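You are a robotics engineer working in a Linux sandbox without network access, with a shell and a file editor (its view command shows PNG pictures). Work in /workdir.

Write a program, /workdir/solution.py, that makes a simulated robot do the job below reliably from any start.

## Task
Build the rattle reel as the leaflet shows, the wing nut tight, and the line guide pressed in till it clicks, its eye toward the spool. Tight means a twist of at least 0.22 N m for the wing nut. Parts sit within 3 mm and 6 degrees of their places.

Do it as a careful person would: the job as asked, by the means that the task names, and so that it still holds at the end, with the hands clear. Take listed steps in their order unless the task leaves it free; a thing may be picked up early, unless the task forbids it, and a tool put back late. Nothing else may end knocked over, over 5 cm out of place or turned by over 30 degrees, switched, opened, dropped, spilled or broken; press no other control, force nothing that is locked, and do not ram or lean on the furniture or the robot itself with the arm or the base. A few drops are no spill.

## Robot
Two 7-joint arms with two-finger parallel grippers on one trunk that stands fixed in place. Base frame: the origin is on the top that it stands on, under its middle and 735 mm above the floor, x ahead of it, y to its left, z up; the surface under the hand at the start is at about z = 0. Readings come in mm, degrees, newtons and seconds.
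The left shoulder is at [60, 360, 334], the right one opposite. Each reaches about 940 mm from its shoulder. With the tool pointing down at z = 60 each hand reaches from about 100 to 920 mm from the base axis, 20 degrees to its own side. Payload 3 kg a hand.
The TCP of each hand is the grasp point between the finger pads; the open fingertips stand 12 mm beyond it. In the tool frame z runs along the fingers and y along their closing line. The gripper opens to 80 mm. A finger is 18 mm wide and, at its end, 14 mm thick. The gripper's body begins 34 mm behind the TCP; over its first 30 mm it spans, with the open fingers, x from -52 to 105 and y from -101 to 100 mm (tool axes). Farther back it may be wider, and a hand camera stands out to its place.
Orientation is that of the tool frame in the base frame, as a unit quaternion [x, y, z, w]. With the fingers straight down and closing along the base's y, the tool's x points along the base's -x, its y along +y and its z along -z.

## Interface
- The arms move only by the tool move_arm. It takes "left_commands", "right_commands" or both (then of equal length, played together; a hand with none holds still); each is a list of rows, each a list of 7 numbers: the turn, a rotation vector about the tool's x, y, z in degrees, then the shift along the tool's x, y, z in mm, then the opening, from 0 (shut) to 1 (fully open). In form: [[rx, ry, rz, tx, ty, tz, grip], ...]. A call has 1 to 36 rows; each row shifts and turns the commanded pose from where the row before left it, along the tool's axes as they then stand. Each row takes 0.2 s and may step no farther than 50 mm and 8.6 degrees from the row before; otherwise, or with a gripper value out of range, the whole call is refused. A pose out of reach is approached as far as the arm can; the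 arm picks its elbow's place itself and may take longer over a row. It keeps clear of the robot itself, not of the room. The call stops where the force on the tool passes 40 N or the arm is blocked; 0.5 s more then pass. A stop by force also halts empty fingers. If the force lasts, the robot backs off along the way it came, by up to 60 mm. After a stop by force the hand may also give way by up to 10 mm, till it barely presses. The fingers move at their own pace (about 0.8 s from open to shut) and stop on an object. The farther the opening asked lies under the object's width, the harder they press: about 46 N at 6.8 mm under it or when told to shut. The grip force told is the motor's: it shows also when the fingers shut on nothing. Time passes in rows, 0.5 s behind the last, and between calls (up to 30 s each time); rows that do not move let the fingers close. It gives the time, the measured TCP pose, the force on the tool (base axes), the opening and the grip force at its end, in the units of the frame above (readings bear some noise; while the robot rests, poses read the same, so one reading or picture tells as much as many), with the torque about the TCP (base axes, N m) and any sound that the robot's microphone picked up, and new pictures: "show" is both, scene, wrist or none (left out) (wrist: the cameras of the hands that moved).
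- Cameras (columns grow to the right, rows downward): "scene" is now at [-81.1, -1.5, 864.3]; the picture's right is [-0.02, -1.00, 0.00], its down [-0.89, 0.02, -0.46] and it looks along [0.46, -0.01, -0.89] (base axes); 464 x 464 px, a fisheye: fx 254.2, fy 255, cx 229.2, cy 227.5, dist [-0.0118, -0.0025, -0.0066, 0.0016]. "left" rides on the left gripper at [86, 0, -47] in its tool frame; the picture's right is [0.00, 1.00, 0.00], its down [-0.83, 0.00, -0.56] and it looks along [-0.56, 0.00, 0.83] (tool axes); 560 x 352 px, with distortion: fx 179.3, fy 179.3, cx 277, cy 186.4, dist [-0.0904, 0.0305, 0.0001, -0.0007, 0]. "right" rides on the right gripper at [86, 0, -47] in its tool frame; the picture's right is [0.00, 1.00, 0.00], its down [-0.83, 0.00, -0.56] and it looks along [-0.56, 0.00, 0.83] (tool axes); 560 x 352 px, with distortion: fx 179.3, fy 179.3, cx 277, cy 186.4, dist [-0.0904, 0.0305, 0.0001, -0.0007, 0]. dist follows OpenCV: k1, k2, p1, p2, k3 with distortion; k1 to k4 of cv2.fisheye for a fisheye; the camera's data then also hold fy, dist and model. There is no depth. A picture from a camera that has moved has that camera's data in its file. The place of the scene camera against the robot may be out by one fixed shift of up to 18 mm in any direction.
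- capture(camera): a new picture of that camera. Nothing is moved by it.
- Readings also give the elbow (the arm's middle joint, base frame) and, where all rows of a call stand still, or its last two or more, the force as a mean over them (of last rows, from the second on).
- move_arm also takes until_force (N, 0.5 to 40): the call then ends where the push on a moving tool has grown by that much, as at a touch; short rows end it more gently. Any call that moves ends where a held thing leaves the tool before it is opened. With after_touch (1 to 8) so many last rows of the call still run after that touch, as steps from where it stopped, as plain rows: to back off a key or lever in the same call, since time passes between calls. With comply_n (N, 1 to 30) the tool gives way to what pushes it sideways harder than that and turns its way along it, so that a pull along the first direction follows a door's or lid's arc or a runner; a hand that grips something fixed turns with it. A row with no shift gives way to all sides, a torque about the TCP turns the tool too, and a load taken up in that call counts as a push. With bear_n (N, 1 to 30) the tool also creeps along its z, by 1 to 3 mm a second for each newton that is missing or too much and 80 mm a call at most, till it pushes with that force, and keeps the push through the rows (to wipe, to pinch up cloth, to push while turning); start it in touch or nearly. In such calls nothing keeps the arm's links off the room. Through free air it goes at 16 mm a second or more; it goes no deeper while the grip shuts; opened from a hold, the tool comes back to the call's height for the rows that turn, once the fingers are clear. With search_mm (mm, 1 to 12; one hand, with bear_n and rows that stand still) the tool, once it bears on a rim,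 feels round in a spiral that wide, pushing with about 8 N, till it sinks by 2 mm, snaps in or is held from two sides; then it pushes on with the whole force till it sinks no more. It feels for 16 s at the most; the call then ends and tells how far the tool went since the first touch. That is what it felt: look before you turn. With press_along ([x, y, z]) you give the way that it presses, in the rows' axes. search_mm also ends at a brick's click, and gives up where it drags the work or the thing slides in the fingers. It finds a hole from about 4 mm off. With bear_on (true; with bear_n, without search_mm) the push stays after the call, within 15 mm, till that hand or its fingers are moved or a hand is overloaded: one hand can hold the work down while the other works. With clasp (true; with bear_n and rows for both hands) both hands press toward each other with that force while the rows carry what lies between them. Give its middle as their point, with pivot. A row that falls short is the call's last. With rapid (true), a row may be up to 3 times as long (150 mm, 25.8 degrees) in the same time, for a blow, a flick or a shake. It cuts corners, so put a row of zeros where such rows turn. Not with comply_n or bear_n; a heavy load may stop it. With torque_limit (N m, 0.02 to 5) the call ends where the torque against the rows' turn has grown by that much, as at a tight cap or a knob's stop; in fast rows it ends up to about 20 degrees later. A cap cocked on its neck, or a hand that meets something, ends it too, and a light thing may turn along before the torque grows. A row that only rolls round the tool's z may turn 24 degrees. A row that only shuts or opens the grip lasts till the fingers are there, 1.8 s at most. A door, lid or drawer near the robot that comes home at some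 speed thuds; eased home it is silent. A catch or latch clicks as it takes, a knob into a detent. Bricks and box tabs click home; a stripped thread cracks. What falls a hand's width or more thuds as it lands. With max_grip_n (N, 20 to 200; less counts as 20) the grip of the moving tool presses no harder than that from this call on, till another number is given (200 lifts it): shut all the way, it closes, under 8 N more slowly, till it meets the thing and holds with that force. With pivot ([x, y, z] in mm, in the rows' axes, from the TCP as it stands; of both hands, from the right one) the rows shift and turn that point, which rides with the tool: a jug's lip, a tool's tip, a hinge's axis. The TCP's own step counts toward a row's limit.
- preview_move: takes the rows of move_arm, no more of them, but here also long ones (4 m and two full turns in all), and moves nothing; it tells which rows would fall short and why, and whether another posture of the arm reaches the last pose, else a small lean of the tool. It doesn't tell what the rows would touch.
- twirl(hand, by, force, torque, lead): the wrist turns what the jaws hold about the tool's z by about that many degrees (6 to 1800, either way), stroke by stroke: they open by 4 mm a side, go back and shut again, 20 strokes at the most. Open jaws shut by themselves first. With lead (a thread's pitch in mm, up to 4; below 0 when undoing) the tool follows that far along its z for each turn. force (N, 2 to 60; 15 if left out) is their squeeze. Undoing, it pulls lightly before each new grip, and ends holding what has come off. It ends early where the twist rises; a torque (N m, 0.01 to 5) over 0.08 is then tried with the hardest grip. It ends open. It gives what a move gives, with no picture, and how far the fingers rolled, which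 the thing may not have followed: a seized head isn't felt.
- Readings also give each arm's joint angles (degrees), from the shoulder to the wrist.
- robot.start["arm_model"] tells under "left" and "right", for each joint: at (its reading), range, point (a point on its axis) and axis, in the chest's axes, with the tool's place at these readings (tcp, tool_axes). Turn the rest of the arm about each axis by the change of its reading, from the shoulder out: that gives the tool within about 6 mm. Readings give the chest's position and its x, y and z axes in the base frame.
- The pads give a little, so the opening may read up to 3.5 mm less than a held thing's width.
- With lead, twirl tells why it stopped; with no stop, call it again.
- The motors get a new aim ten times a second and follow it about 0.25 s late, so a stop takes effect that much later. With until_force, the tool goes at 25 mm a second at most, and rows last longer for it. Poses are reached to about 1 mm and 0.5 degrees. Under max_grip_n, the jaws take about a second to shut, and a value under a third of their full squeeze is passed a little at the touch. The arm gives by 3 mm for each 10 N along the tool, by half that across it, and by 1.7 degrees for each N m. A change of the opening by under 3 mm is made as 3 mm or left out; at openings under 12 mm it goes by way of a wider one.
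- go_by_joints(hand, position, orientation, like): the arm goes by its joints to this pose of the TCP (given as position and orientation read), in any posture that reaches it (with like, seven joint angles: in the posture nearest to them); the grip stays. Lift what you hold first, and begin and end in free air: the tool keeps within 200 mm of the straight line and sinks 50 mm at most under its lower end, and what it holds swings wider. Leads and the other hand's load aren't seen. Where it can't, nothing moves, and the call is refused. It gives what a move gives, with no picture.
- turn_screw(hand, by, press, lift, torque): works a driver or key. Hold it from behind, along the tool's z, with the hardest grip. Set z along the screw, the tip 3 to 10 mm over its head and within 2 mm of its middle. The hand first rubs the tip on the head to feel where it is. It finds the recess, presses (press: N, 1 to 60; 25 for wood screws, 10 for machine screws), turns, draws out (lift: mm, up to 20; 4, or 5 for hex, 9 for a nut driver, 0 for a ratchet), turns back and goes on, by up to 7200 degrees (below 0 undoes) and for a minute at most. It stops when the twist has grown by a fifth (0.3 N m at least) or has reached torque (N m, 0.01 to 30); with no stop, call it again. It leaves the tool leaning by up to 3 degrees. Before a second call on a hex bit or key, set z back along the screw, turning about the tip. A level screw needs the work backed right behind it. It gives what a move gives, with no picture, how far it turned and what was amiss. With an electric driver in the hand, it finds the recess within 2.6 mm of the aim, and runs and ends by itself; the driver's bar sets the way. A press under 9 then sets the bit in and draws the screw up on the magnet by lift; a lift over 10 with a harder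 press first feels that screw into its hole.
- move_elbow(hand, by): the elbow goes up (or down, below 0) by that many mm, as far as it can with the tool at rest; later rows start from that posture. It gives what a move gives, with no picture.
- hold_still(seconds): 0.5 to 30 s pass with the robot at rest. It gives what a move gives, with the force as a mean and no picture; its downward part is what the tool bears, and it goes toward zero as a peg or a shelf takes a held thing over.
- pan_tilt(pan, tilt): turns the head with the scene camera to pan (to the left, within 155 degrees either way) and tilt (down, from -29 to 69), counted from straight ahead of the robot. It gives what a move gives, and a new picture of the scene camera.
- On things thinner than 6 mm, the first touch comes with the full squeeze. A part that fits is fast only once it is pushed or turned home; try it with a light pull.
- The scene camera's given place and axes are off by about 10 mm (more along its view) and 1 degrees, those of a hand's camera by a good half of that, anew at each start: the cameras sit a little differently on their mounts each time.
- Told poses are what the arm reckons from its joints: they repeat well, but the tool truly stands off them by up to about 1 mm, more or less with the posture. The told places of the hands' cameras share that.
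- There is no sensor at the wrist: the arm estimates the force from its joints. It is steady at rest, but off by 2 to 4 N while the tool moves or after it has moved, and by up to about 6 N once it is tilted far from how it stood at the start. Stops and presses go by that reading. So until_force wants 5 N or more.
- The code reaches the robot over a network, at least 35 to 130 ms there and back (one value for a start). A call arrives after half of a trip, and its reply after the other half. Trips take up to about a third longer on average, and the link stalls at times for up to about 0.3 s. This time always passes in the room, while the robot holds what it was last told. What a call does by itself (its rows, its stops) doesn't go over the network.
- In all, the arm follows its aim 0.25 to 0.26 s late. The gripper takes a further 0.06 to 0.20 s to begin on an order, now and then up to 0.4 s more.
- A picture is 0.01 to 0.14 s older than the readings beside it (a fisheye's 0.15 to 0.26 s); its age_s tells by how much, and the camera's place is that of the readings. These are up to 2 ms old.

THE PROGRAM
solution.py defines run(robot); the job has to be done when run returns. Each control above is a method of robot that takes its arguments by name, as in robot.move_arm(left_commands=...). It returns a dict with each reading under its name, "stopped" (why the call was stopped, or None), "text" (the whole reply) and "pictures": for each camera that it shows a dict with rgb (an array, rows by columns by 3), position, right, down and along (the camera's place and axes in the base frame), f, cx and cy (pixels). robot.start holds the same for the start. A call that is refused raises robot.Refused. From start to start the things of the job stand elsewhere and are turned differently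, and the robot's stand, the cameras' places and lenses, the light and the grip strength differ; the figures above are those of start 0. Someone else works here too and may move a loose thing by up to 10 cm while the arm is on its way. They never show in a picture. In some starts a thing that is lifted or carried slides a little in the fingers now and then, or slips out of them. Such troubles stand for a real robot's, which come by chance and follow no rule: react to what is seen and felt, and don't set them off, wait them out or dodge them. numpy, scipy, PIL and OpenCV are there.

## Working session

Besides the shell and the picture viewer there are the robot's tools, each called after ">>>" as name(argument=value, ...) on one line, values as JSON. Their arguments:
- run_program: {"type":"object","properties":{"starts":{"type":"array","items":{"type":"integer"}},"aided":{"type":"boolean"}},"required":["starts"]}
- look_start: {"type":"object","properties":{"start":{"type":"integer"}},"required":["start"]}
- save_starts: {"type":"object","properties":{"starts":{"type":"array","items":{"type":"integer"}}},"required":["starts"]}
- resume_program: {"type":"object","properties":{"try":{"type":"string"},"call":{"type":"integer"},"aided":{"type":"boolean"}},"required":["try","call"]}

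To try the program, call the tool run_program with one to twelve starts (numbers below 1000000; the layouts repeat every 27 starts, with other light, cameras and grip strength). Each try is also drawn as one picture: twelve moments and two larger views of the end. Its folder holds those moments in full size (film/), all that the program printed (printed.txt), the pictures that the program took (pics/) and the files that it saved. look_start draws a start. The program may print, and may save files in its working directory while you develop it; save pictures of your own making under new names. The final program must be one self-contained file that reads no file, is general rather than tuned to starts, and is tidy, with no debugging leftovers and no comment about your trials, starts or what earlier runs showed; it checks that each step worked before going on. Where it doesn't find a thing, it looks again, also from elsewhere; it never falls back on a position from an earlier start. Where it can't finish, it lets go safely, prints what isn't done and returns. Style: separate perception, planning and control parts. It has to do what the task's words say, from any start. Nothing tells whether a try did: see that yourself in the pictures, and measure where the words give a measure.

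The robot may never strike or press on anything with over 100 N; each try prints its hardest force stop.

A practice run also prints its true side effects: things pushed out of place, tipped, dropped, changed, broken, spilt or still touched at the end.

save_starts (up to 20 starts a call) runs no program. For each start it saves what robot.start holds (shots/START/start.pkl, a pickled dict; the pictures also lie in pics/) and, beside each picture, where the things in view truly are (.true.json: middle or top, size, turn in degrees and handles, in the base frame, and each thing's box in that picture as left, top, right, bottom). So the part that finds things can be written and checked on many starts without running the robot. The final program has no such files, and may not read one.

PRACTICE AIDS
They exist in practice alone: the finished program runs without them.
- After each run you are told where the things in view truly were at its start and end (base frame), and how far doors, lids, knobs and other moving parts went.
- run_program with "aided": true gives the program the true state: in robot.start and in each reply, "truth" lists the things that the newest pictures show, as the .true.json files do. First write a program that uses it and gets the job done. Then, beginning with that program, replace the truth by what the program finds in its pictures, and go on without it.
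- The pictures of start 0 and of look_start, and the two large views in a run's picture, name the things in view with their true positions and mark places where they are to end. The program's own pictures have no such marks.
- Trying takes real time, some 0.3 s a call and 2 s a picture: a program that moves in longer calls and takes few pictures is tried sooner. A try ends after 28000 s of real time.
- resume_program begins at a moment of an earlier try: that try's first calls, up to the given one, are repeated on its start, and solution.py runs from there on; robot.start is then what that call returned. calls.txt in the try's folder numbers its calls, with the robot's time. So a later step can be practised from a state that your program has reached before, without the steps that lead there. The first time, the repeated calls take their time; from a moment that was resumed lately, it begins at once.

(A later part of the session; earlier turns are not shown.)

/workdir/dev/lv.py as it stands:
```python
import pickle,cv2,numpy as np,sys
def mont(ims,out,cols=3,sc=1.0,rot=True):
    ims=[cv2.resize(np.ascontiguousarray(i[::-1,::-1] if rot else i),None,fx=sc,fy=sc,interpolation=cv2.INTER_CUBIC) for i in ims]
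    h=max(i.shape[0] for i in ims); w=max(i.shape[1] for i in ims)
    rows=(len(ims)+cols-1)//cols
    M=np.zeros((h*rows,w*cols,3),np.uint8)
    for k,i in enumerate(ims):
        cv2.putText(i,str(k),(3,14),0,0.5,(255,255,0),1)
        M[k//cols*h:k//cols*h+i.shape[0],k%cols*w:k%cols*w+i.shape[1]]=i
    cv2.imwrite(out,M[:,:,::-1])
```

```bash
cd /workdir; cat src/g_job.py
```

```text
# ======================================================================================
# The job
# ======================================================================================

class Step(NamedTuple):
    """One step of the leaflet. Heights are those of the part over its seat."""

    name: str
    carrier: str
    seats: list             # on the carrier
    rims: tuple             # the heights at which the part has to find its way in
    gap: float = 0.0        # the height at which it is let go
    fall: float = 0.0       # the greatest such height, where the hand has no room lower down
    fall_cost: float = 1.0

    @property
    def headroom(self):
        return self.rims[0] + 10


STEPS = [
    Step("spacer", "bracket", [(*AXLE_AT, 19)], (97,), fall=75, fall_cost=0.01),
    Step("bushing", "bracket", [(*AXLE_AT, 31)], (85,)),
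    Step("red half", "bracket", [(*AXLE_AT, 31)], (85, 69), fall=16, fall_cost=0.03),
    Step("bell", "red half", [(*at, DISC_TOP) for at in BELL_PINS], (29, 11), gap=3, fall=8, fall_cost=0.1),
    Step("rung", "red half", [(*at, 4) for at in RUNG_HOLES], (8,), gap=3),
    Step("cream half", "red half", [(0, 0, 44)], (41, 25, 12)),
    Step("washer", "bracket", [(*AXLE_AT, 100)], (16,), fall=6, fall_cost=0.05),
    Step("wing nut", "bracket", [(*AXLE_AT, NUT_SEAT + THREAD)], (5.5,), gap=1.5),
    Step("guide", "bracket", [(*GUIDE_HOLE_AT, 10)], (9,), gap=3),
]
SCATTERED = {"red half": 1, "cream half": 1, "bell": 3, "spacer": 1, "wing nut": 1}
SPARE_TRIES, SWEEPS = 10, 3
PRESSES = (22, 30, 36, 40)
# For each try at a seat: by how much a held part has to match better elsewhere to count as slid.
MARGINS = (0.25, 1.0, 0.1)

# Places of the hands over the board for a look at everything: x, y, z, heading, lean.
LOOKOUTS = {
    "right": [(200, -70, 190, -20, -25), (230, -10, 170, 90, -10), (200, -50, 190, 190, -20)],
    "left": [(-90, -20, 190, 180, -25), (-40, -50, 170, -90, -10), (20, -10, 190, 0, -25), (-60, -20, 190, 80, -15)],
}
SEARCH_SPOTS = [(x, y, 0) for y in (-60, -230, 90) for x in (0, -170, 170, -340, 340)]


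class Scout:
    """Moves the cameras about to find things."""

    def __init__(self, rig):
        self.rig, self.scene, self.arms = rig, rig.scene, rig.arms
        self.last_seen, self.sweeps = {}, Counter()

    def look_out(self, hand):
        arm, views = self.arms[hand], []
        for x, y, z, heading, lean in LOOKOUTS[hand]:
            if self.rig.travel(arm, self.scene.board.pose @ Pose([x, y, z], tool_down(heading, lean)), floor=150):
                views.append(arm.look())
        return views

    def survey(self):
        """Fixes the places of the board and of the cameras, and finds the parts."""
        scene = self.scene
        for arm in self.arms.values():
            arm.move([arm.aim.shifted(max(350 - arm.aim.p[2], 0) * EZ)])
        views = {hand: self.look_out(hand) or self.look_out(hand) for hand in LOOKOUTS}
        for hand in HANDS:
            board, bracket = scene.board.at(scene.board.pose), scene.bracket.at(scene.bracket.pose)
            if not views[hand] or calibrate(views[hand], board, bracket) < FOUND:
                raise Stuck(f"the {hand} hand's camera doesn't show the board")
            if hand == HANDS[0]:
                scene.board.pose, scene.bracket.pose = (b.pose.shifted(-board.pose.p[2] * EZ) for b in (board, bracket))
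            self.arms[hand].correct(scene.bracket.pose.p - bracket.pose.p)
            for view in views[hand]:
                view.drift = view.drift + self.arms[hand].offset
            learn_board_colour(views[hand], scene)
        views = views["left"] + views["right"]
        scene.leaflet.pose = scene.board.pose @ LEAFLET_BEHIND_BOARD
        locate_leaflet(views, scene)
        scene.loose = [Body(SHAPES[name], scene.board.pose @ Pose(at), name) for name in HOLDERS for at in HOLDERS[name]]
        for name, count in SCATTERED.items():
            scene.search(views, name, count)

    def looks_at(self, place, count, wanted=lambda pose: True, **kinds):
        """Views of the place from different sides, as they are taken."""
        headings = []
        for arm, pose in viewpoints(place, list(self.arms.values()), Relief(self.scene.solids()), **kinds):
            heading = twist_of(pose.R)
            if len(headings) < count and all(abs(wrap(heading - other)) > 70 for other in headings) and wanted(pose):
                if self.rig.travel(arm, pose):
                    headings.append(heading)
                    yield self.rig.look(arm, place)

    def find_near(self, name, spot, count):
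        views, place = [], np.array([*spot[:2], 60.0])
        for view in self.looks_at(place, count):
            views.append(view)
            if len(views) > 1 and self.scene.search(views, name, near=place, reach=180, least=0.45):
                return True
        return False

    def find(self, name):
        """Looks for a part round where it was last seen, then from the lookouts, then spot by spot."""
        scene = self.scene
        if name in self.last_seen and self.find_near(name, self.last_seen[name], 3):
            return True
        self.sweeps[name] += 1
        return self.sweeps[name] <= SWEEPS and bool(
            scene.search([view for hand in LOOKOUTS for view in self.look_out(hand)], name)
            or any(self.find_near(name, spot, 2) for spot in scene.board.pose(SEARCH_SPOTS)))

    def verify(self, arm, part, felt):
        """Checks, from other sides if need be, that the part sits in its place; felt says that it was felt to."""
        scene, views = self.scene, []

        def in_sight(pose):
            points = part.pose(part.shape.corners)
            hidden = sum(body.hides(pose(CAMERA_IN_TOOL.p), points) for body in scene.solids(part))
            return np.mean(hidden == 0) > 0.3

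        for view in itertools.chain([self.rig.look(arm, part.middle)], self.looks_at(part.middle, 3, in_sight)):
            views.append(view)
            if scene.shows(view, part):
                return
        hanging = scene.hanging(views, part)
        if hanging:
            scene.loose.append(hanging)
        if hanging or scene.search(views, part.name, near=part.middle, reach=200, least=SURE) or not felt:
            scene.built.remove(part)
            self.last_seen[part.name] = part.middle
            raise Mishap(f"the {part.name} didn't stay in its place")
        print(f"The {part.name} was felt to go in, but can't be seen there.")

    def inspect_rungs(self):
        """Looks down on the spool; a rung that doesn't stand upright in its hole counts as loose again."""
        scene = self.scene
        views = list(self.looks_at(scene.axle + 70 * EZ, 2, heights=(68,), leans=(-35,), ahead=30))
        scene.refit_spool(views)
        for rung in [body for body in scene.built if body.name == "rung"]:
            share, seen = scene.stance_of(views, rung)
            if views and (share < 0.5 or seen.pose.tilt > 5):
                scene.built.remove(rung)
                scene.loose += [seen] * (share >= 0.5)
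                self.last_seen["rung"] = rung.middle
                raise Mishap("a rung doesn't stand upright")


class Builder:
    """Takes the leaflet's steps one by one."""

    def __init__(self, robot, board_pose):
        self.scene = Scene(board_pose)
        self.rig = Rig(robot, self.scene)
        self.scout = Scout(self.rig)
        self.arms = list(self.rig.arms.values())
        self.tight, self.clicked, self.shortcut = False, False, True

    def free_seats(self, step):
        seats = [self.scene.fitted(step.carrier).pose @ Pose(at) for at in step.seats]
        taken = [body.pose.p for body in self.scene.built if body.name == step.name]
        return [seat for seat in seats if all(np.linalg.norm(seat.p - p) > 12 for p in taken)]

    def goal_of(self, step):
        seats = self.free_seats(step)
        if step.name == "bell":
            seats.sort(key=lambda seat: np.linalg.norm(seat.p - self.rig.arms["right"].chain.shoulder))
        yaws = range(0, 360, 15 if step.name == "wing nut" else PERIODS.get(step.name, 15))
        costs = [0.0, 4.0] if step.name == "guide" else [0.0] * len(yaws)
        return Goal([seats[0] @ Pose(R=turn(EZ, yaw)) for yaw in yaws], costs, step.fall, step.fall_cost)

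    def choose(self, step, goal):
        parts = [part for part in self.scene.loose if part.name == step.name][:3]
        for detours in (0, 2):
            plans = [plan(part, goal, self.scene, self.arms, detours, self.shortcut) for part in parts]
            choices = min(filter(None, plans), key=lambda choices: choices.best().cost, default=None)
            if choices and (detours or choices.best().cost < EASY_ENOUGH):
                return choices
        self.shortcut = True
        if parts:
            self.scout.last_seen[step.name] = parts[0].middle
            self.scene.loose.remove(parts[0])
        raise Mishap(f"no {step.name} is seen where a hand can take it")

    def fetch(self, choices, headroom):
        """Takes the part in a hand by the best transfer that the arm can follow; gives that, or None."""
        scene, rig, part = self.scene, self.rig, choices.part
        for _ in range(24):
            transfer = choices.best()
            if transfer is None:
                break
            arm, grip = rig.arms[transfer.hand], transfer.grip
            pick, place = part.pose @ grip.pose, transfer.seat @ grip.pose
            arm.opening = grip.width + ROOM_TO_TAKE
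            if not rig.travel(arm, pick.shifted((max(part.highest + 32, 82) - pick.p[2]) * EZ), [pick]):
                choices.reject(transfer, placing=False)
            elif not rig.can_carry(arm, pick, place.shifted(headroom * EZ), place.shifted(transfer.fall * EZ)):
                choices.reject(transfer, placing=True)
            else:
                self.scout.last_seen[part.name] = part.middle
                if not scene.confirm(rig.look(arm, part.middle), part):
                    raise Mishap(f"the {part.name} isn't where it was")
                if np.linalg.norm((part.pose @ grip.pose).p - pick.p) > 3.5:
                    raise Mishap(f"the {part.name} lies a little off")
                taken = arm.take(part, grip)
                scene.loose.remove(part)
                if not taken:
                    raise Mishap(f"the fingers missed the {part.name}")
                return transfer
        for arm in self.arms:
            rig.park(arm)
        return None

    def check_hold(self, arm):
        if not arm.holds():
            name, arm.held = arm.held.name, None
            self.scout.last_seen[name] = arm.pose.p
            arm.set_opening(arm.grip.width + ROOM_TO_LEAVE)
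            raise Mishap(f"the {name} slipped out of the fingers")

    def carry(self, arm, seat, headroom):
        self.check_hold(arm)
        place = seat @ arm.held.pose.inverse()
        arrived = self.rig.travel(arm, place.shifted(headroom * EZ))
        self.check_hold(arm)
        if not arrived:
            raise Mishap(f"the arm didn't get there with the {arm.held.name}")

    def put_aside(self, arm, transfer):
        part = arm.held
        self.carry(arm, transfer.seat, transfer.fall + 25)
        arm.lower(transfer.seat @ part.pose.inverse(), end=transfer.fall - 0.5)
        arm.let_go()
        arm.rise(62, 20.0)
        part = part.at(landed(part, transfer.seat))
        self.scout.last_seen[part.name] = part.middle
        self.scene.loose.append(part)
        self.scene.confirm(self.rig.look(arm, part.middle), part)

    def free_hand(self, arm):
        """Puts down what the hand still holds after a mishap."""
        part, = arm.load()
        goal = goal_aside(part, self.scene, self.arms)
        grip = arm.grip._replace(pose=arm.held.pose.inverse())
        choices = Choices(part, goal, self.scene, [arm], [grip], held=True) if goal.seats else None
        while arm.held:
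            transfer = choices and choices.best()
            if not transfer:
                raise Stuck(f"there is no place to put the {part.name} down")
            try:
                self.put_aside(arm, transfer)
            except Mishap:
                choices.reject(transfer, placing=True)

    def study_hold(self, arm, view, margin):
        """Finds how the part sits in the fingers; the hand rises for that if something hides the part."""
        held, = arm.load()
        hidden = len(visible_edges(view, held, self.scene.solids())[0]) < 0.7 * len(visible_edges(view, held)[0])
        if hidden:
            arm.rise(55, 20.0)
            view = arm.look()
            held, = arm.load()
        self.check_hold(arm)
        self.held_share = refit_held(view, held, arm.grip, self.scene.solids(), margin)
        arm.held.pose = arm.pose.inverse() @ held.pose
        if hidden:
            arm.move([arm.aim.shifted(-55 * EZ)], step=15.0)

    def align(self, arm, step, seat, margin):
        """Brings the held part over its seat and looks at it; gives the height at which it is to be let go."""
        scene, carrier = self.scene, self.scene.fitted(step.carrier)
        self.carry(arm, carrier.pose @ seat, step.headroom)
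        view = self.rig.look(arm, carrier.pose(seat.p) + step.rims[0] * EZ)
        if step.carrier == "red half":
            scene.refit_spool([view], arm.load())
        self.study_hold(arm, view, margin)
        place, width = carrier.pose @ seat @ arm.held.pose.inverse(), round(arm.width)
        cost, fall = room_cost(Relief(scene.solids()), place, finger_points(width + ROOM_TO_LEAVE, width),
                               max(step.fall, step.gap) + 2.5, step.fall_cost)
        if np.isinf(cost) or not arm.can_follow([place.shifted(fall * EZ)]):
            raise Mishap(f"the {step.name} has slid too far in the fingers")
        return max(fall, step.gap)

    def work_down(self, arm, step, seat):
        """Lets the cream half right itself where it has stopped, and turns it afresh while it hangs on the rungs."""
        for spin in (0, 0, 3, -3, 0, 6, -6, 0):
            half, = arm.load()
            start = half.pose.p
            arm.let_go()
            self.scene.follow_down(self.rig.look(arm, half.middle), half, seat)
            if half.pose.p[2] < seat.p[2] + 4:
                return
            arm.move([arm.aim.shifted(half.pose.p - start)], step=4.0)
            if not arm.pinch(half, arm.grip):
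                break
            arm.rise(4)
            self.study_hold(arm, self.rig.look(arm, half.middle), MARGINS[0])
            place = seat @ Pose(R=turn(EZ, spin)) @ arm.held.pose.inverse()
            arm.move([Pose([*place.p[:2], arm.aim.p[2]], place.R)], swing=4.0)
            arm.lower(place, step.rims)
        arm.let_go()
        raise Stuck("the cream half won't go onto the rungs")

    def fit_part(self, arm, step, transfer):
        scene, carrier = self.scene, self.scene.fitted(step.carrier)
        seat, hold = carrier.pose.inverse() @ transfer.seat, arm.held.pose
        for margin in MARGINS:
            arm.held.pose = hold
            end = self.align(arm, step, seat, margin)
            inside = arm.insert(carrier.pose @ seat, step.rims, end, snug="half" in step.name)
            if inside or not arm.holds():
                break
            arm.rise(step.headroom - arm.height_over(carrier.pose @ seat))
        else:
            raise Mishap(f"the {step.name} won't go in")
        part = arm.held.at(carrier.pose @ seat)
        clear = max(arm.aim.p[2] + step.headroom - arm.height_over(part.pose), 150)
        if inside and step.name == "guide":
            self.clicked = arm.press(part.pose @ arm.held.pose.inverse(), PRESSES)
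        elif inside and step.name == "cream half" and arm.height_over(part.pose) > 2.5:
            self.work_down(arm, step, part.pose)
        arm.let_go()
        scene.built.append(part)
        arm.rise(clear - arm.aim.p[2], 20.0)
        self.scout.verify(arm, part, inside)

    def place_part(self, step):
        """One move of the step's part: to its seat if it can go there, else aside."""
        scene = self.scene
        if sum(body.name == step.name for body in scene.loose + scene.built) < len(step.seats):
            self.scout.find(step.name)
        if step.name == "cream half":
            self.scout.inspect_rungs()
        goal = self.goal_of(step)
        choices = self.choose(step, goal)
        transfer = self.fetch(choices, step.headroom if choices.goal is goal else 40)
        self.shortcut = transfer is not None
        if transfer and choices.goal is goal:
            self.fit_part(self.rig.arms[transfer.hand], step, transfer)
        elif transfer:
            self.put_aside(self.rig.arms[transfer.hand], transfer)

    def tighten(self):
        """Screws the wing nut down from where it sits on its thread."""
        nut, home = self.scene.fitted("wing nut"), self.scene.axle[2] + NUT_SEAT
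        for arm, grasp in screwing_poses(nut, self.arms):
            arm.opening = 40.0
            if self.rig.travel(arm, grasp.shifted(45 * EZ), [grasp]):
                self.rig.look(arm, nut.middle)
                tight, turned = arm.screw_down(grasp, nut.pose.p[2] - home)
                arm.rise(45)
                self.scene.refit_nut(self.rig.look(arm, nut.middle), max(nut.pose.p[2] - turned * PITCH / 360, home))
                self.scout.verify(arm, nut, tight)
                self.tight = tight and nut.pose.p[2] < home + 3.5
                break
        if not self.tight:
            raise Mishap("the wing nut isn't tight on the washer")

    def push_guide(self):
        """Presses on the guide's eye with the shut fingers."""
        guide = self.scene.fitted("guide")
        top = np.array([*guide.pose.p[:2], guide.highest])
        for arm, pose in viewpoints(top, self.arms, Relief(self.scene.solids(guide)), (FINGERTIP + 8,), (0,)):
            arm.opening = 0.0
            if self.rig.travel(arm, pose.shifted(20 * EZ), [pose]):
                arm.clicked = False
                arm.move([pose], step=5.0)
                self.clicked = arm.press(pose.shifted(-8 * EZ), PRESSES)
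                arm.rise(60, 20.0)
                return

    def move_away(self, part):
        choices = choices_aside(part, self.scene, self.arms)
        transfer = choices and self.fetch(choices, 40)
        if transfer:
            self.put_aside(self.rig.arms[transfer.hand], transfer)

    def attempt(self, action, *arguments):
        """Runs the action; after a mishap, it frees the hands."""
        try:
            action(*arguments)
        except Mishap as mishap:
            print(f"Trying again: {mishap}.")
            for arm in self.arms:
                if arm.held:
                    self.free_hand(arm)

    def make_room(self):
        """Moves the later parts that lie awkwardly to better places, while the spool isn't yet in the way."""
        for name in ("wing nut", "bell", "cream half"):
            for attempt in range(SCATTERED[name] + 2):
                awkward = [part for part in self.scene.loose
                           if part.name == name and hard_to_take(part, self.scene, self.arms)]
                if not awkward:
                    break
                self.attempt(self.move_away, awkward[attempt % len(awkward)])

    def steps_left(self):
        return [step for step in STEPS if sum(body.name == step.name for body in self.scene.built) < len(step.seats)]

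    def build(self):
        self.scout.survey()
        self.assemble()

    def assemble(self):
        tries = Counter()
        while steps := self.steps_left():
            step = steps[0]
            tries[step.name] += 1
            if tries[step.name] > SPARE_TRIES + 2 * len(step.seats):
                raise Stuck(f"the work doesn't get on to the {step.name}")
            if step.name == "red half" and tries[step.name] == 1:
                self.make_room()
            if step.name == "guide" and not self.tight:
                self.attempt(self.tighten)
            else:
                self.attempt(self.place_part, step)
        if not self.clicked:
            self.push_guide()

    def withdraw(self):
        """Sets down what is still in a hand, right below it, and takes the hands out of the way."""
        for arm in self.arms:
            if arm.held:
                arm.lower(arm.aim.shifted(-arm.load()[0].lowest * EZ))
                arm.let_go()
                arm.rise(40)
        for arm in self.arms:
            if not arm.parked:
                self.rig.park(arm)

    def undone(self):
        return ([f"the {step.name} isn't fitted" for step in self.steps_left()] +
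                ["the wing nut isn't tight"] * (not self.tight) + ["the guide hasn't clicked"] * (not self.clicked))


def locate_board(robot):
    """The board's pose from the head's camera, which looks about if need be."""
    picture = robot.start["pictures"]["scene"]
    for pan, tilt in ((-30, 60), (30, 60), (0, 45), (-70, 55), (70, 55), (0, 65)):
        if pose := find_board(View(picture, Mount())):
            return pose
        picture = robot.pan_tilt(pan=pan, tilt=tilt)["pictures"]["scene"]
    return None


def run(robot):
    board_pose = locate_board(robot)
    if board_pose is None:
        print("Not done: the parts board is nowhere to be seen, and nothing is built.")
        return
    builder = Builder(robot, board_pose)
    for work in (builder.build, builder.withdraw):
        try:
            work()
        except (Stuck, robot.Refused) as trouble:
            print(f"Stopping: {trouble}.")
    undone = builder.undone()
    print(f"Not done: {'; '.join(undone)}." if undone else "The reel is built.")
```

```bash
cd /workdir; cat dev/rec.py dev/x_dbg.py dev/resume.py dev/_resume.py dev/build.sh dev/ed.py; echo ------; cat dev/off.py; echo -----; cat dev/x_e.py
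```

```text
# ---- development recorder
import pickle, time as _time
NAMES = {"spool spacer": "spacer", "spool bushing": "bushing", "red spool half": "red half", "cream spool half": "cream half", "reel bell": "bell", "spool rung": "rung", "drag washer": "washer", "wing nut": "wing nut", "line guide": "guide"}
class Rec:
    def __init__(s, robot):
        s._r = robot; s.start = robot.start; s.Refused = robot.Refused; s.n = 0; s.truth = robot.start.get("truth"); s.last = robot.start; s.spent = {}; s.previews = []; s.short = 0
    def __getattr__(s, name):
        f = getattr(s._r, name)
        def call(*a, **k):
            t = _time.time(); r = f(*a, **k); s.n += 1
            key = name + ('+pic' if r.get('pictures') else ''); c = s.spent.setdefault(key, [0, 0.]); c[0] += 1; c[1] += _time.time() - t
            if r.get("truth"): s.truth = r["truth"]
            if name == 'preview_move':
                h = list(k)[0][:-9]; s.previews.append((h, s.last[h + '_position'], s.last[h + '_orientation'], s.last[h + '_joint angles'], list(k.values())[0], r['text'])); s.short += 'fall short' in r['text']
            elif 'time' in r:
                s.last = r
                odd = [l for l in r['text'].split('\n') if l and not l.startswith(('left', 'right', 'time', 'chest', 'head', 'stopped in', 'stops so far'))]
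                if odd: log('  ODD', s.n, odd, [q for q in r if not q.startswith(('left', 'right', 'time', 'chest', 'head', 'stopped', 'text', 'truth', 'pictures'))])
                if 'out of reach' in r['text']: print('  REACH', s.n, r['text'][:200].replace('\n', ' | '))
            return r
        return call
def pack(view, **k):
    return dict(jpg=cv2.imencode('.png', view.rgb)[1], focal=view.focal, centre=view.centre, dist=view.dist, tool=(view.tool.p, view.tool.R), opening=view.opening, **k)


# ---- development driver
import traceback, base64, zlib
np.set_printoptions(precision=1, suppress=True, linewidth=170)
VIEWS = []; LOG = open('log.txt', 'w'); _print = print
def log(*a, **k): _print(*a, file=LOG, flush=True, **k)
SAID = Counter()
def print(*a, **k):
    SAID[str(a)] += 1; log(*a, **k)
    if SAID[str(a)] < 3: _print(*a, **k)
def truth_near(robot, name, p):
    c = [t for t in (robot.truth or []) if NAMES.get(t['name']) == name and np.linalg.norm(np.array(t['centre']) - p) < 25]
    return min(c, key=lambda t: np.linalg.norm(np.array(t['centre']) - p)) if c else None
def hook(cls, name, after=None, before=None):
    f = getattr(cls, name)
    def g(self, *a, **k):
        b = before(self, *a, **k) if before else None
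        r = f(self, *a, **k)
        if after: after(self, r, b, *a, **k)
        return r
    setattr(cls, name, g)
def _look(arm, v, b): VIEWS.append((v, pack(v, hand=arm.hand, n=arm.robot.n, truth=arm.robot.truth, held=None if arm.held is None else (arm.held.name, arm.held.pose.p, arm.held.pose.R))))
def _flush():
    for i, x in enumerate(VIEWS):
        if isinstance(x, tuple): x[1]['drift'] = x[0].drift; x[1]['mount'] = (x[0].mount.error.p, x[0].mount.error.R); x[1]['board_colour'] = x[0].mount.board_colour; VIEWS[i] = x[1]
hook(Arm, 'look', _look)
def _fetch(B, T, p0, C, headroom):
    if T is None: log(' no transfer'); return
    arm = B.rig.arms[T.hand]; part = C.part
    log(' take%s %s c%.1f lean %d hd %.0f>%.0f fall %.0f agr %.2f moved' % ('' if headroom != 40 else ' ASIDE tilt %.0f>%.0f' % (part.pose.tilt, T.seat.tilt), T.hand[0], T.cost, np.degrees(np.arcsin(-arm.pose.R[2, 0])), twist_of(arm.pose.R), twist_of((T.seat @ T.grip.pose).R), T.fall, B.scene.agreement), part.pose.p - p0, 'w %.1f/%.0f' % (arm.width, T.grip.width))
hook(Builder, 'fetch', _fetch, lambda B, C, *a: C.part.pose.p)
def _align(B, end, h0, arm, step, seat, margin):
    log(' held %.2f end %.1f d' % (B.held_share, end), arm.held.pose(arm.grip.pinch) - h0(arm.grip.pinch), Rotation.from_matrix(arm.held.pose.R @ h0.R.T).as_rotvec(degrees=True), 'off', arm.offset, ('yaw %.1f' % B.scene.fitted('red half').pose.yaw if step.carrier != 'bracket' else ''))
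hook(Builder, 'align', _align, lambda B, arm, *a: arm.held.pose)
def _lower(arm, short, b, place, rims=(), end=0):
    if arm.reply['stopped']: log('  touch', 'holding' if arm.held else 'empty', arm.pose.p - place.p, 'F', arm.force)
hook(Arm, 'lower', _lower)
_so = Arm.set_opening
def _set(arm, o, **k):
    _so(arm, o, **k)
    if o == 0: arm.closed = arm.width
Arm.set_opening = _set
hook(Arm, 'take', lambda arm, r, b, part, grip: r or log('  missed', arm.hand, getattr(arm, 'closed', None), grip.width, grip.pose.local(grip.pinch), grip.pinch, arm.pose.axis))
def _shows(sc, r, b, view, part):
    t = truth_near(ROBOT, part.name, part.middle)
    log(' seen %s %.2f n%d' % (r, sc.share, sc.count), sc.seen.pose.p - part.pose.p, 'true', t and (np.array(t['centre']) - part.middle, t['yaw'], t['tilt']))
hook(Scene, 'shows', _shows)
def _search(sc, r, b, views, name, *a, **k): log(' search', name, len(views), [(x.middle.round(), round(x.pose.tilt)) for x in r])
hook(Scene, 'search', _search)
hook(Arm, 'unwind', lambda arm, r, b, g: print('  UNWIND', arm.hand, r))
def state(B):
    P = lambda q: (q.p, q.R)
    return dict(fixed=[P(b.pose) for b in (B.scene.board, B.scene.bracket, B.scene.leaflet)], loose=[(b.name, P(b.pose)) for b in B.scene.loose], built=[(b.name, P(b.pose)) for b in B.scene.built],
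                arms={h: (P(a.mount.error), a.mount.board_colour, a.offset, a.parked, a.opening) for h, a in B.rig.arms.items()}, model={k: MODEL[k] for k in ('arm_model', 'chest position', 'chest axes')})
def restore(robot, S):
    robot.start = {**robot.start, **S['model']}
    B = Builder(robot, Pose(*S['fixed'][0])); sc = B.scene; sc.bracket.pose = Pose(*S['fixed'][1]); sc.leaflet.pose = Pose(*S['fixed'][2])
    sc.loose, sc.built = ([Body(SHAPES[n], Pose(*p), n) for n, p in S[k]] for k in ('loose', 'built'))
    B.tight = S.get('tight', False); B.scout.last_seen = S.get('last_seen', {})
    for h, (e, c, o, pk, op) in S['arms'].items():
        a = B.rig.arms[h]; a.mount.error = Pose(*e); a.mount.board_colour = c; a.correct(o); a.parked = pk; a.opening = op
    return B
STATES = {}
def _attempt(B, action, *a):
    if len(B.scene.built) >= globals().get('LAST', 99): raise Stuck('LAST')
    _flush(); k = len(B.scene.built); st = (ROBOT.n, dict(state(B), tight=B.tight, last_seen=dict(B.scout.last_seen))); STATES.setdefault(k, st); STATES['c%d' % ROBOT.n] = st
    log(k, action.__name__, getattr(a[0], 'name', '') if a else '', 'call', ROBOT.n, 't %.0f' % ROBOT.last['time'], 'short', ROBOT.short)
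hook(Builder, 'attempt', None, _attempt)
hook(Arm, 'screw_down', lambda arm, r, b, *a: print('  screwed', r[0], round(r[1]), arm.torque[2]))
hook(Arm, 'stroke', lambda arm, r, b, **k: log('  stroke', r[0], round(r[1]), arm.pose.p, arm.force, arm.torque[2], arm.width, arm.joints[[2, 6]]))
hook(Scene, 'stance_of', lambda sc, r, b, v, rung: log('  stance %.2f %.0f' % (r[0], r[1].pose.tilt), len(v)))
_mv = Arm.move
def _move(arm, poses, *a, **k):
    r = _mv(arm, poses, *a, **k)
    if k.get('until_force', 0) > 8: log('  press', k['until_force'], arm.pose.p, arm.clicked)
    elif not r and 'until_force' not in k: print('  STOP', arm.robot.n, arm.pose.p, (arm.reply['stopped'] or 'reach')[:90])
    return r
Arm.move = _move
def run(robot):
    global MODEL, ROBOT
    ROBOT = robot = Rec(robot); B = None
    try:
        if 'RESUME' in globals():
            first, S = pickle.loads(zlib.decompress(base64.b64decode(RESUME))); B = restore(robot, S); MODEL = robot.start; robot.n = BASE
            experiment(B) if 'experiment' in globals() else B.assemble()
        else:
            MODEL = robot.start; B = Builder(robot, locate_board(robot)); B.build()
        B.withdraw(); print('END call', robot.n, 't %.0f' % robot.last['time'], 'short', robot.short, len(B.undone()))
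    except Exception:
        print('FAIL at', B and len(B.scene.built), 'call', robot.n, traceback.format_exc()[-120:].replace('\n', ' ')); log(traceback.format_exc()); log(robot.last['text'][:500])
    _flush(); pickle.dump(dict(views=VIEWS, states=STATES, previews=robot.previews), open('data.pkl', 'wb'))
import pickle,sys,glob,zlib,base64,os
r=sorted(glob.glob('/workdir/runs/'+sys.argv[1]+'*'))[0]; k=sys.argv[2]; k=int(k) if k.isdigit() else k
n,S=pickle.load(open(r+'/data.pkl','rb'))['states'][k]
open('/workdir/dev/_resume.py','w').write('RESUME=%r\nBASE=%d\n'%(base64.b64encode(zlib.compress(pickle.dumps((k,S)))),n))
os.system('/workdir/dev/build.sh dev/rec.py dev/x_dbg.py dev/_resume.py '+' '.join(sys.argv[3:]))
print(os.path.basename(r),'call',n)
RESUME=b'eJzNWHlYE0kWD0c4HRBFwFUHBi9A1EGURQ1TrQy2HKuieI4aQmhIYi5zKHgQlMtoXGaXxhE8R8dbWQ/wDt2iu16o47HwOcwohwHlVhFXRZ1OdwcEJWG/b79Z6498VfXqvfer9+r3uirJltmLXBlk01hwA8aiq1EvDTOOn4DEoouIrotYKZImjmJzJTJklEgpVPA5MhknEdX0YssQrkQsV8iUXAWahWqY5EpUYy2OpZZkoeGMNDTYLAbNQGeiXuFm4RZpKM9aw4xVJEoRvYp5XCCqXkdJLTRmLHTatGlh74lG/oQzFGiMOtitKL/e081aAUF2Fcw5r2NxBt1QQsyz4tnqvfDs232EW6SjvL7q4KkOA06HWe2vBjZDXjqPzakGBj1baox9QcsZ3bR3ehDvm4DeD2HyY09ppB+3B9u1jq5MGTR9YIbjmGoeHp0Xt2sCwxsyhe/x2ydRisPV4Ce7V8FFaAeOPdQY09Hy7vC97yG+0EP3LzB0K6H5P5dmPaqZ2uP4bfcCOlZ+DShpehMYn6QDYbtaC37OycDeOt9OC1DpMKt1LO7cEzWgwLlmwKa+67HyULagyOlZoaj+P/vLsv8GGieMPnftnQEfomEKJRI5Qp4qq+UcOQ+RGQGdqWsxPxOwAvpGvDT4vB8XpzbrbzKo/9ukp6MaS5lSHG8E6F41sLs+bhV08MizI1+5S3DKwOg/HCgvrHuMli7JntDuJKjMXTfLZpLgs8QYlrphn78wCVqQyGxIv7T0s8QYZVPNvidMhh7FvlW1HBR/lhiXY0s8p0UmQw+3OFmsfiX/LDHuZWrybNatgV7es5sjXf//y7WGGa/kxyJG2H2lMNX+pG4FVLjAbuuws4l0GfL745HayJBYDx5HGGcEbK+IVcWj6qIgB9fJ3G/HLcJTL/Wem2XtZRJsVf+RodWyajD4+a9lr29UY++z/x0x7M+6819RY1BByzMP2W+cOu8ea+0es2vH7G6xim7vqWUPrD7/titYO64M4YhMwW24PvGEdIIA6puv3ty/92Ro1v70+Fa+abjqiFO65MtNYJjY40W6RSGGJZ3wazj39PxwagzW0fK4FtHAXc/Ngir6BR4Pv1XLKo8+uTbygbmWinDzByU+BhEKjQBlao8KfRekQnXePq8slTKcEdBrcZ3rJWAKqOrNjOY2Ii5vUta6bHz3HXbu6vf2k2y/0NqlkmOwmpY/jF4/467GMShlesCd+De9gkrDM/K35jp+BJRX3D3GLcE/8v3q10Bb8e+heyXLcEZu3Nfs1ALMFMaKhNzFTm1N4EjElDZwZgc4vHhmVXOBjTaDGmMPaXlrGyNz2rvBWtXg466iQKugfFax30vfIUH/DcaFtqtVfG8VFFk5P3+JYyx+nPmv0G93mk54dsuYE5tLmkBI4p6j+/LPgMC0qf9cPdY8KJgaYwZ5Sz/fgoItntqIgQkNYzbZaptPbw465uAZZNY14TbL+eJ4D7FSYSTpfU6FOmvLl0CqibWB3I0y3Ov8yOGSiBEmwRYV75MAQTmYPs9xZyLjAaa19h5aZV6Daa+O+4tTQh2mXLOyzenpbQzODinhJ5Vh8gNRaO2SEZjQKcHM6mYtaER5v6lXVGAGsMS9KUbJFyqo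e5NcyuEavTdNqUnwHWEphzBVsmdIpQAfOdc/clAyMAn74aocVbJDObZ9whixS14dZihEO6gxKKHl3RWsj2qAdYxSzuMbvTp1xbrpUM5+BzzEJNYKCgugsbYX0W009lJa3lOsiMaSIxPJyaePpRCJU6Be3YO24ee9He/wFJvNgvpwVAyIMembDallL0wWg+qwyy11hFOJ7+EMCZsLRt5dnvbYXQzuFg6rczvIxVy27h76AyG/9nb0pbiKFCCrjJrJaRJhgWb9+73RpWDjqmaYZ5q47fcmXlRjO15UPOdPvad6lTpf1wbAeJDqWU53oab3enOAcnfm3hZwkXk3PqL1GnC+6KL5x6VfybOphqGx/mRTEN9RGT+eZzRsV8pFh/0Ezrj9ofHbfosxx19FO4pAwxCTuf6p7KzPEGLb89ceuDl7y0YQ4h5yWMoPA8WRv2xIy9mIRTTNe9aHkFsfmbGD8UqKSWZVqUexI7D3Tr9URdVLwdhs6YwG42ETsIgCQcTlVKRrYX3qy6AT938wERfG9ifHfP0qAGPyTuWdsHoww2dlSdLNKjIu62AoijpmClSpYYoksYiQPFm2xBljdwypg6bvmXNIcsNQ8NAvT0fWpRGBvbXQ60VRJgz1KbULku4uhaE50aRJGGsr1rcbMBQpodeEHNQvsSPqhIwjjiffV3preGwypQLRHYScnYfTs3QH6X4t5MagZxGTa3HIMBsX/cGswIOeXURbIFBKJXyxwoASmmbwsYw2YCAp0hNxTAp5AmFINixO34jOMrJDifnp9KzoKG1GuptUoMRJf6XE+MQIOqiC+TlEy+2ReM1UyiY+u54Wz39OGdfXkwS+3LBHA+SODtb8wSZA1d2LnL7QdBg8GVSde883qPMesdv3VTEn81bDoNiXtb0eOwZjDU8qjqp3Dqe0dfruzCgY1Kw9kGVf/hDGtumtsHZQ2jqD9qPNbKtWdAoMSr7aNFPLCqC1n58M+fHaBUJ7qur63yf4wMD/gM/Xs8dwKO1gagCDPwVU1g0MHgkDA3KE+BYJibszuUs11RCNhYIrRenoUEHpiI5DHJUZja1CIhGyOQlIe4QM8YAxH9qPwTMFw6eLdxij8VCbMKA0zHbEF1EaShNBNAGP4Dl5LD3ohOIRDs4rKuA8GPfUc2mhNwxxG/UUdIdxd8PJm/UlPTOMIiMiEFB2PmOWCeQdENs5hBun2KfFOK+VZoHCl05knFUHxXBuFsVAXMkhuQFD4sQPSCJk0ZFeUUczVeTdc7F8DWUTX2VGG2drSAVih6s6dtjOq/YO6ESwosHj8bqG1zBoOjL54tXG4i4Eq40YnbIybDAMCgfY5Jorh8Kggs40qX3DYY6lW5YSBo2V/ZERdy/CAL8QdTWtWUKJG5O8htgnWMDYlW2hkQQFYewm4/Yp13mVlPiqfs6+gvC9qJj7dJJH56OLTWm22nj67OVPlAZEkEbt0EAuQQZ9fD8RlgnUlxgRqDuignUlCwxob5TrrpTuEhUjyJRKjQOXh8gVHlKJnK/gS8RopzSAMzk0LkU5pUK8CMn1H5K+3S8w0LszgI9I30lsJOd60itI0qs1tkKOXMGWI4iYrAA2RHi6/6zfOc2x3ZIrgwpqni3dY74Aj7Jc/zh9xRjyMiBwNarKnek/xSZzObTZwnHQ/uvfUf9oAJhUVSrT0VG/A2tLoNk='
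BASE=64
#!/bin/bash
# build.sh [extra files]: concatenates the sources into solution.py
cd /workdir; cat src/*.py "$@" > solution.py; python3 -m py_compile solution.py && wc -l solution.py
def sub(f,a,b):
    f='/workdir/'+f; s=open(f).read(); assert s.count(a)==1,(f,a,s.count(a)); open(f,'w').write(s.replace(a,b))
def between(f,a,b,new):
    f='/workdir/'+f; s=open(f).read(); i=s.index(a); j=s.index(b,i+1); open(f,'w').write(s[:i]+new+s[j:])
K,C,D,P,F,G=['src/%s.py'%n for n in ('b_kit','c_vision','d_detect','e_plan','f_control','g_job')]
------
import sys,time; sys.path.insert(0,'dev')
from tools import *
from tools import _A
def builder(run,k):
    d=pickle.load(open(glob.glob('runs/'+run)[0]+'/data.pkl','rb')); sc,arms=loadstate(d,k)
    for h in arms: arms[h].hand=h
    B=Builder.__new__(Builder); B.scene=sc; B.arms=list(arms.values()); B.rig=_A(); B.rig.arms=arms; B.scout=_A(); B.scout.last_seen={}; B.shortcut=True; return B
def show(C,goal,n=4):
    for i in range(n):
        T=C.best()
        if T is None: print('  none'); break
        a,b=C.part.pose@T.grip.pose,T.seat@T.grip.pose
        print('  ','direct' if C.goal is goal else 'aside',T.hand,'c%.1f'%T.cost,'pick hd %.0f'%twist_of(a.R),a.axis,'place',b.p.round(),'hd %.0f'%twist_of(b.R),b.axis,'tilt %.0f'%T.seat.tilt); C.reject(T,False)
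-----
LAST=3
```

```bash
cd /workdir; grep -H -B3 -A6 "slipped" runs/*/log.txt | cut -c1-220 | head -120; cat dev/tools.py
```

```text
runs/031_start2/log.txt-0 place_part spacer call 27 t 48 short 0
runs/031_start2/log.txt- take l c1.4 lean -10 hd 0>0 fall 53 agr 0.92 moved [0.4 0.1 0. ] w 22.9/24
runs/031_start2/log.txt-  STOP 37 [ 269.2 -214.6  149.8] stopped in row 4 (left hand): the held thing left the tool; the commanded pose is now the 
runs/031_start2/log.txt:Trying again: the spacer slipped out of the fingers.
runs/031_start2/log.txt-0 place_part spacer call 38 t 83 short 0
runs/031_start2/log.txt- search spacer 2 [(array([ 214., -214.,   19.]), 0)]
runs/031_start2/log.txt- take l c0.8 lean 0 hd -120>-150 fall 51 agr 0.77 moved [-0.1  0.   0. ] w 22.9/24
runs/031_start2/log.txt- held 0.75 end 50.5 d [-0.3 -0.1  0.4] [-0.   0.3  0. ] off [ 0.1 -0.2 -0.9] 
runs/031_start2/log.txt- seen True 0.95 n103 [ 0.3 -0.3  0.3] true (array([-0.5, -0.2, -0.5]), 4.0, 0)
runs/031_start2/log.txt-1 place_part bushing call 62 t 117 short 0
--
runs/037_start2/log.txt-14 place_part wing nut call 377 t 586 short 13
runs/037_start2/log.txt-  STOP 385 [234.   36.   47.8] stopped in row 6 (left hand): the held thing left the tool; the commanded pose is now the 
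runs/037_start2/log.txt- take l c0.8 lean -5 hd -24>0 fall 0 agr 0.71 moved [-0.6  1.2 -0.3] w 0.0/18
runs/037_start2/log.txt:Trying again: the wing nut slipped out of the fingers.
runs/037_start2/log.txt-14 place_part wing nut call 386 t 598 short 13
runs/037_start2/log.txt- search wing nut 2 [(array([234.,  36.,  22.]), 0)]
runs/037_start2/log.txt- take l c0.4 lean 0 hd -23>-60 fall 0 agr 0.66 moved [0.3 0.1 0. ] w 16.9/18
runs/037_start2/log.txt- held 0.59 end 1.5 d [-0.2 -0.1 -0.4] [-0.  -1.4 -1.3] off [ 0.5  0.1 -0.7] 
runs/037_start2/log.txt- seen True 0.70 n200 [-0.6 -0.1 -0.1] true (array([-1.5, -0.3, -0.5]), -60.0, 0)
runs/037_start2/log.txt-15 tighten  call 410 t 630 short 13
--
runs/042_start8/log.txt-2 move_away wing nut call 95 t 179 short 1
runs/042_start8/log.txt- take ASIDE tilt 0>0 r c2.9 lean -19 hd -173>30 fall 0 agr 0.63 moved [ 1.1 -0.3 -0. ] w 40.0/41
runs/042_start8/log.txt-  STOP 105 [328.9 -52.5 105.4] stopped in row 13 (right hand): the held thing left the tool; the commanded pose is now th
runs/042_start8/log.txt:Trying again: the wing nut slipped out of the fingers.
runs/042_start8/log.txt-2 place_part red half call 106 t 195 short 1
runs/042_start8/log.txt- take l c5.1 lean -20 hd -37>-127 fall 11 agr 0.79 moved [ 1.5 -0.1 -0.1] w 21.1/22
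runs/042_start8/log.txt- held 0.84 end 10.4 d [0.  0.  0.1] [ 0.3 -0.  -0.4] off [ 0.4  0.1 -1.1] 
runs/042_start8/log.txt- seen True 0.78 n525 [-0.  -0.2 -0.9] true (array([-0.6,  0.1, -0.5]), -163.0, 0)
runs/042_start8/log.txt-FAIL at 3 call 125  raise Stuck('LAST')                                                         ^^^^^^^^^^^^^^^^^^^ <run_path>.Stuck: LAST 
runs/042_start8/log.txt-Traceback (most recent call last):
import pickle,sys,glob,os
from lv import mont
exec(''.join(open(f).read() for f in sorted(glob.glob('/workdir/src/*.py'))))
np.set_printoptions(precision=2,suppress=True,linewidth=160)
def overlay(view,bodies,others=(),sc=4,pad=12,box=None,grip=False,draw=True):
    E=[visible_edges(view,b,[*bodies,*others],grip)[1] for b in bodies]; A=np.vstack(E)
    if box is None:
        if not len(A): return np.zeros((20,20,3),np.uint8)
        lo=np.maximum(A.min(0)-pad,0).astype(int); hi=np.minimum(A.max(0)+pad,view.rgb.shape[1::-1]).astype(int)
    else: lo,hi=np.array(box[:2]),np.array(box[2:])
    if sc>20: sc=sc/max(hi-lo)
    im=cv2.resize(view.rgb[lo[1]:hi[1],lo[0]:hi[0]],None,fx=sc,fy=sc,interpolation=cv2.INTER_CUBIC)
    if draw:
      for e,col in zip(E,itertools.cycle([(0,255,0),(0,255,255),(255,0,255)])):
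        for q in (e-lo+0.5)*sc-0.5: cv2.circle(im,(int(q[0]*16),int(q[1]*16)),10,col,-1,cv2.LINE_AA,4)
    return im
def old_views():
    M={h:Mount() for h in HANDS}
    for h,d in [('left',[2.69,-2.22,-3.37]),('right',[3.66,2.7,-1])]:
        M[h].error=Pose(np.array(d)@CAMERA_IN_TOOL.R,Rotation.from_rotvec([-.5,.28,-.28],degrees=True).as_matrix())
    out=[]
    for f in ['005','006']:
        out.append([View(v['pic'],M[v['h']],Pose(*v['pose']),v['w']) for v in pickle.load(open(f'/workdir/runs/{f}_start0/views.pkl','rb'))])
    return M,out[0],out[1]
def measure(views,make,dims,pose,sig,reaches=(5,4,3,2,2,1.5,1.5),others=(),dsig=2.0,drift=0.3,fixed=()):
    """joint fit of dimensions and pose"""
    keys=[k for k in dims if k not in fixed]; dims=dict(dims); body=Body(make(**dims),pose); n=len(keys)
    S=np.r_[np.full(n,dsig),np.array(sig)*[1,1,1,.01745,.01745,.01745],np.full(3*len(views),drift)]; tot=np.zeros(len(S))
    for reach in reaches:
        JJ=[];MM=[];WW=[]
        for v,view in enumerate(views):
            eye=body.pose.local(view.eye); P0=body.pose(body.shape.edges(eye)[0])
            pts,px,nr,dk=visible_edges(view,body,others)
            if not len(pts): continue
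            idx=np.array([np.abs(P0-p).sum(1).argmin() for p in pts])
            m,w=match_edges(view,px,nr,dk,reach)
            g=np.stack([((view.project(pts+0.05*e)[0]-px)*nr).sum(1)/0.05 for e in np.eye(3)],1)
            J=np.zeros((len(pts),len(S)))
            for i,k in enumerate(keys):
                for h in (1e-5,-1e-5):
                    P1=body.pose(make(**{**dims,k:dims[k]+h}).edges(eye)[0])
                    if len(P1)==len(P0): J[:,i]=((P1-P0)[idx]*g).sum(1)/h; break
            J[:,n:n+6]=np.c_[g,np.cross(pts-body.pose.p,g)]; J[:,n+6+3*v:n+9+3*v]=-g
            JJ.append(J*S);MM.append(m);WW.append(w)
        J,m,w0=np.vstack(JJ),np.concatenate(MM),np.concatenate(WW); st=np.zeros(len(S))
        for sc in (.7*reach,.5*reach,.35*reach,.3*reach):
            w=w0/(1+((m-J@st)/sc)**2)**2/.49; H=J.T@(J*w[:,None])+np.eye(len(S)); st=np.linalg.solve(H,J.T@(w*m)-tot)
        tot+=st; d=st*S
        for i,k in enumerate(keys): dims[k]+=d[i]
        body=Body(make(**dims),body.pose.turned(Rotation.from_rotvec(d[n+3:n+6]).as_matrix()).shifted(d[n:n+3]))
        for v,view in enumerate(views): view.drift=view.drift+d[n+6+3*v:n+9+3*v]
    sd=np.sqrt(np.diag(np.linalg.inv(H)))*S
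    print(' '.join('%s=%.2f(%.2f)'%(k,dims[k],sd[i]) for i,k in enumerate(keys)),'| p',body.pose.p,'yaw %.2f tilt %.2f'%(body.pose.yaw,body.pose.tilt),'share %.2f'%np.mean(w0*(np.abs(m-J@st)<.7)))
    return body
NAMES = {"spool spacer": "spacer", "spool bushing": "bushing", "red spool half": "red half", "cream spool half": "cream half", "reel bell": "bell", "spool rung": "rung", "drag washer": "washer", "wing nut": "wing nut", "line guide": "guide"}
def unpack(v,mount):
    tool=Pose(*v['tool']); cam=tool@CAMERA_IN_TOOL
    pic=dict(rgb=cv2.imdecode(v['jpg'],1),f=v['focal'][0],fy=v['focal'][1],cx=v['centre'][0],cy=v['centre'][1],dist=v['dist'],position=cam.p,right=cam.R[:,0],down=cam.R[:,1],along=cam.R[:,2])
    w=View(pic,mount,tool,v['opening']); w.meta=v; return w
def load(f):
    d=pickle.load(open(f,'rb')); M={h:Mount() for h in HANDS}
    return d,M,[unpack(v,M[v['hand']]) for v in d['views']]
def show_mount(m): return 't',(CAMERA_IN_TOOL.R@m.error.p).round(2),'r',Rotation.from_matrix(m.error.R).as_rotvec(degrees=True).round(2)
def cal(s):
    d,M,V=load(f'/workdir/runs/010_start{s}/data.pkl'); c=pickle.load(open('/workdir/dev/cal.pkl','rb'))[s]
    for h in HANDS: M[h].error=Pose(*c[0][h])
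    for v,dr in zip(V,c[1]): v.drift=dr
    sc=Scene(Pose(*c[2])); sc.bracket.pose=Pose(*c[3]); return d,sc,V
STARTS=[0,2,3,7,8,9,12,21,23,24]
def crop(v,c,r,size=260):
    px=v.project(np.array([c],float))[0][0]; rr=r*179/np.linalg.norm(v.eye-c)*1.1
    m=np.array([[size/2/rr,0,size/2-px[0]*size/2/rr],[0,size/2/rr,size/2-px[1]*size/2/rr]])
    return cv2.warpAffine(v.rgb,m,(size,size),flags=cv2.INTER_CUBIC),m
def cropover(v,body,r,size=260,others=(),c=None):
    im,m=crop(v,body.pose([0,0,body.shape.skin(50)[:,2].max()/2]) if c is None else c,r,size)
    for q in visible_edges(v,body,others)[1]@m[:,:2].T+m[:,2]: cv2.circle(im,(int(q[0]*16),int(q[1]*16)),12,(0,255,0),-1,cv2.LINE_AA,4)
    return im
def true_bodies(d):
    out=[]
    for t in d['truth']:
        if t['name'] in NAMES:
            n=NAMES[t['name']]; b=Body(SHAPES[n],upright([*t['centre'][:2],t['centre'][2]-t['size'][2]/2],t['yaw']),n); b.t=t
            if t['tilt']<3: b.pose.p[2]=t['foot_top_z'][0]
            out.append(b)
    return out
def rundir(r): return glob.glob('/workdir/runs/%03d_start*'%int(r))[0]
def loadrun(r):
    d=pickle.load(open(rundir(r)+'/data.pkl','rb')); V=[]
    for v in d['views']:
        m=Mount(); m.error=Pose(*v['mount']); m.board_colour=v['board_colour']; w=unpack(v,m); w.drift=v['drift']; V.append(w)
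    return d,V
class _A: pass
def loadstate(d,k):
    S=d['states'][k][1]; sc=Scene(Pose(*S['fixed'][0])); sc.bracket.pose=Pose(*S['fixed'][1]); sc.leaflet.pose=Pose(*S['fixed'][2])
    sc.loose,sc.built=([Body(SHAPES[n],Pose(*p),n) for n,p in S[q]] for q in ('loose','built'))
    arms={}
    for h in HANDS:
        a=arms[h]=_A(); a.chain=Chain(S['model'],h); a.joints=a.chain.rest; a.parked=S['arms'][h][3]
    return sc,arms
def heldbody(v):
    n,p,R=v.meta['held']; return Body(SHAPES[n],v.tool.shifted(v.drift)@Pose(p,R),n)
def loadrun(r):
    d=pickle.load(open(glob.glob('/workdir/runs/'+r)[0]+'/data.pkl','rb')); V={}
    for v in d['views']:
        m=Mount(); m.error=Pose(*v['mount']); m.board_colour=v['board_colour']; w=unpack(v,m); w.drift=v['drift']; V[v['n']]=w
    return d,V
def save(ims,cols,name='/tmp/o.png'):
    h,w=max(i.shape[0] for i in ims),max(i.shape[1] for i in ims); rows=-(-len(ims)//cols); M=np.zeros((h*rows,w*cols,3),np.uint8)
    for k,i in enumerate(ims): M[k//cols*h:k//cols*h+i.shape[0],k%cols*w:k%cols*w+i.shape[1]]=i
    cv2.imwrite(name,M[:,:,::-1])
```

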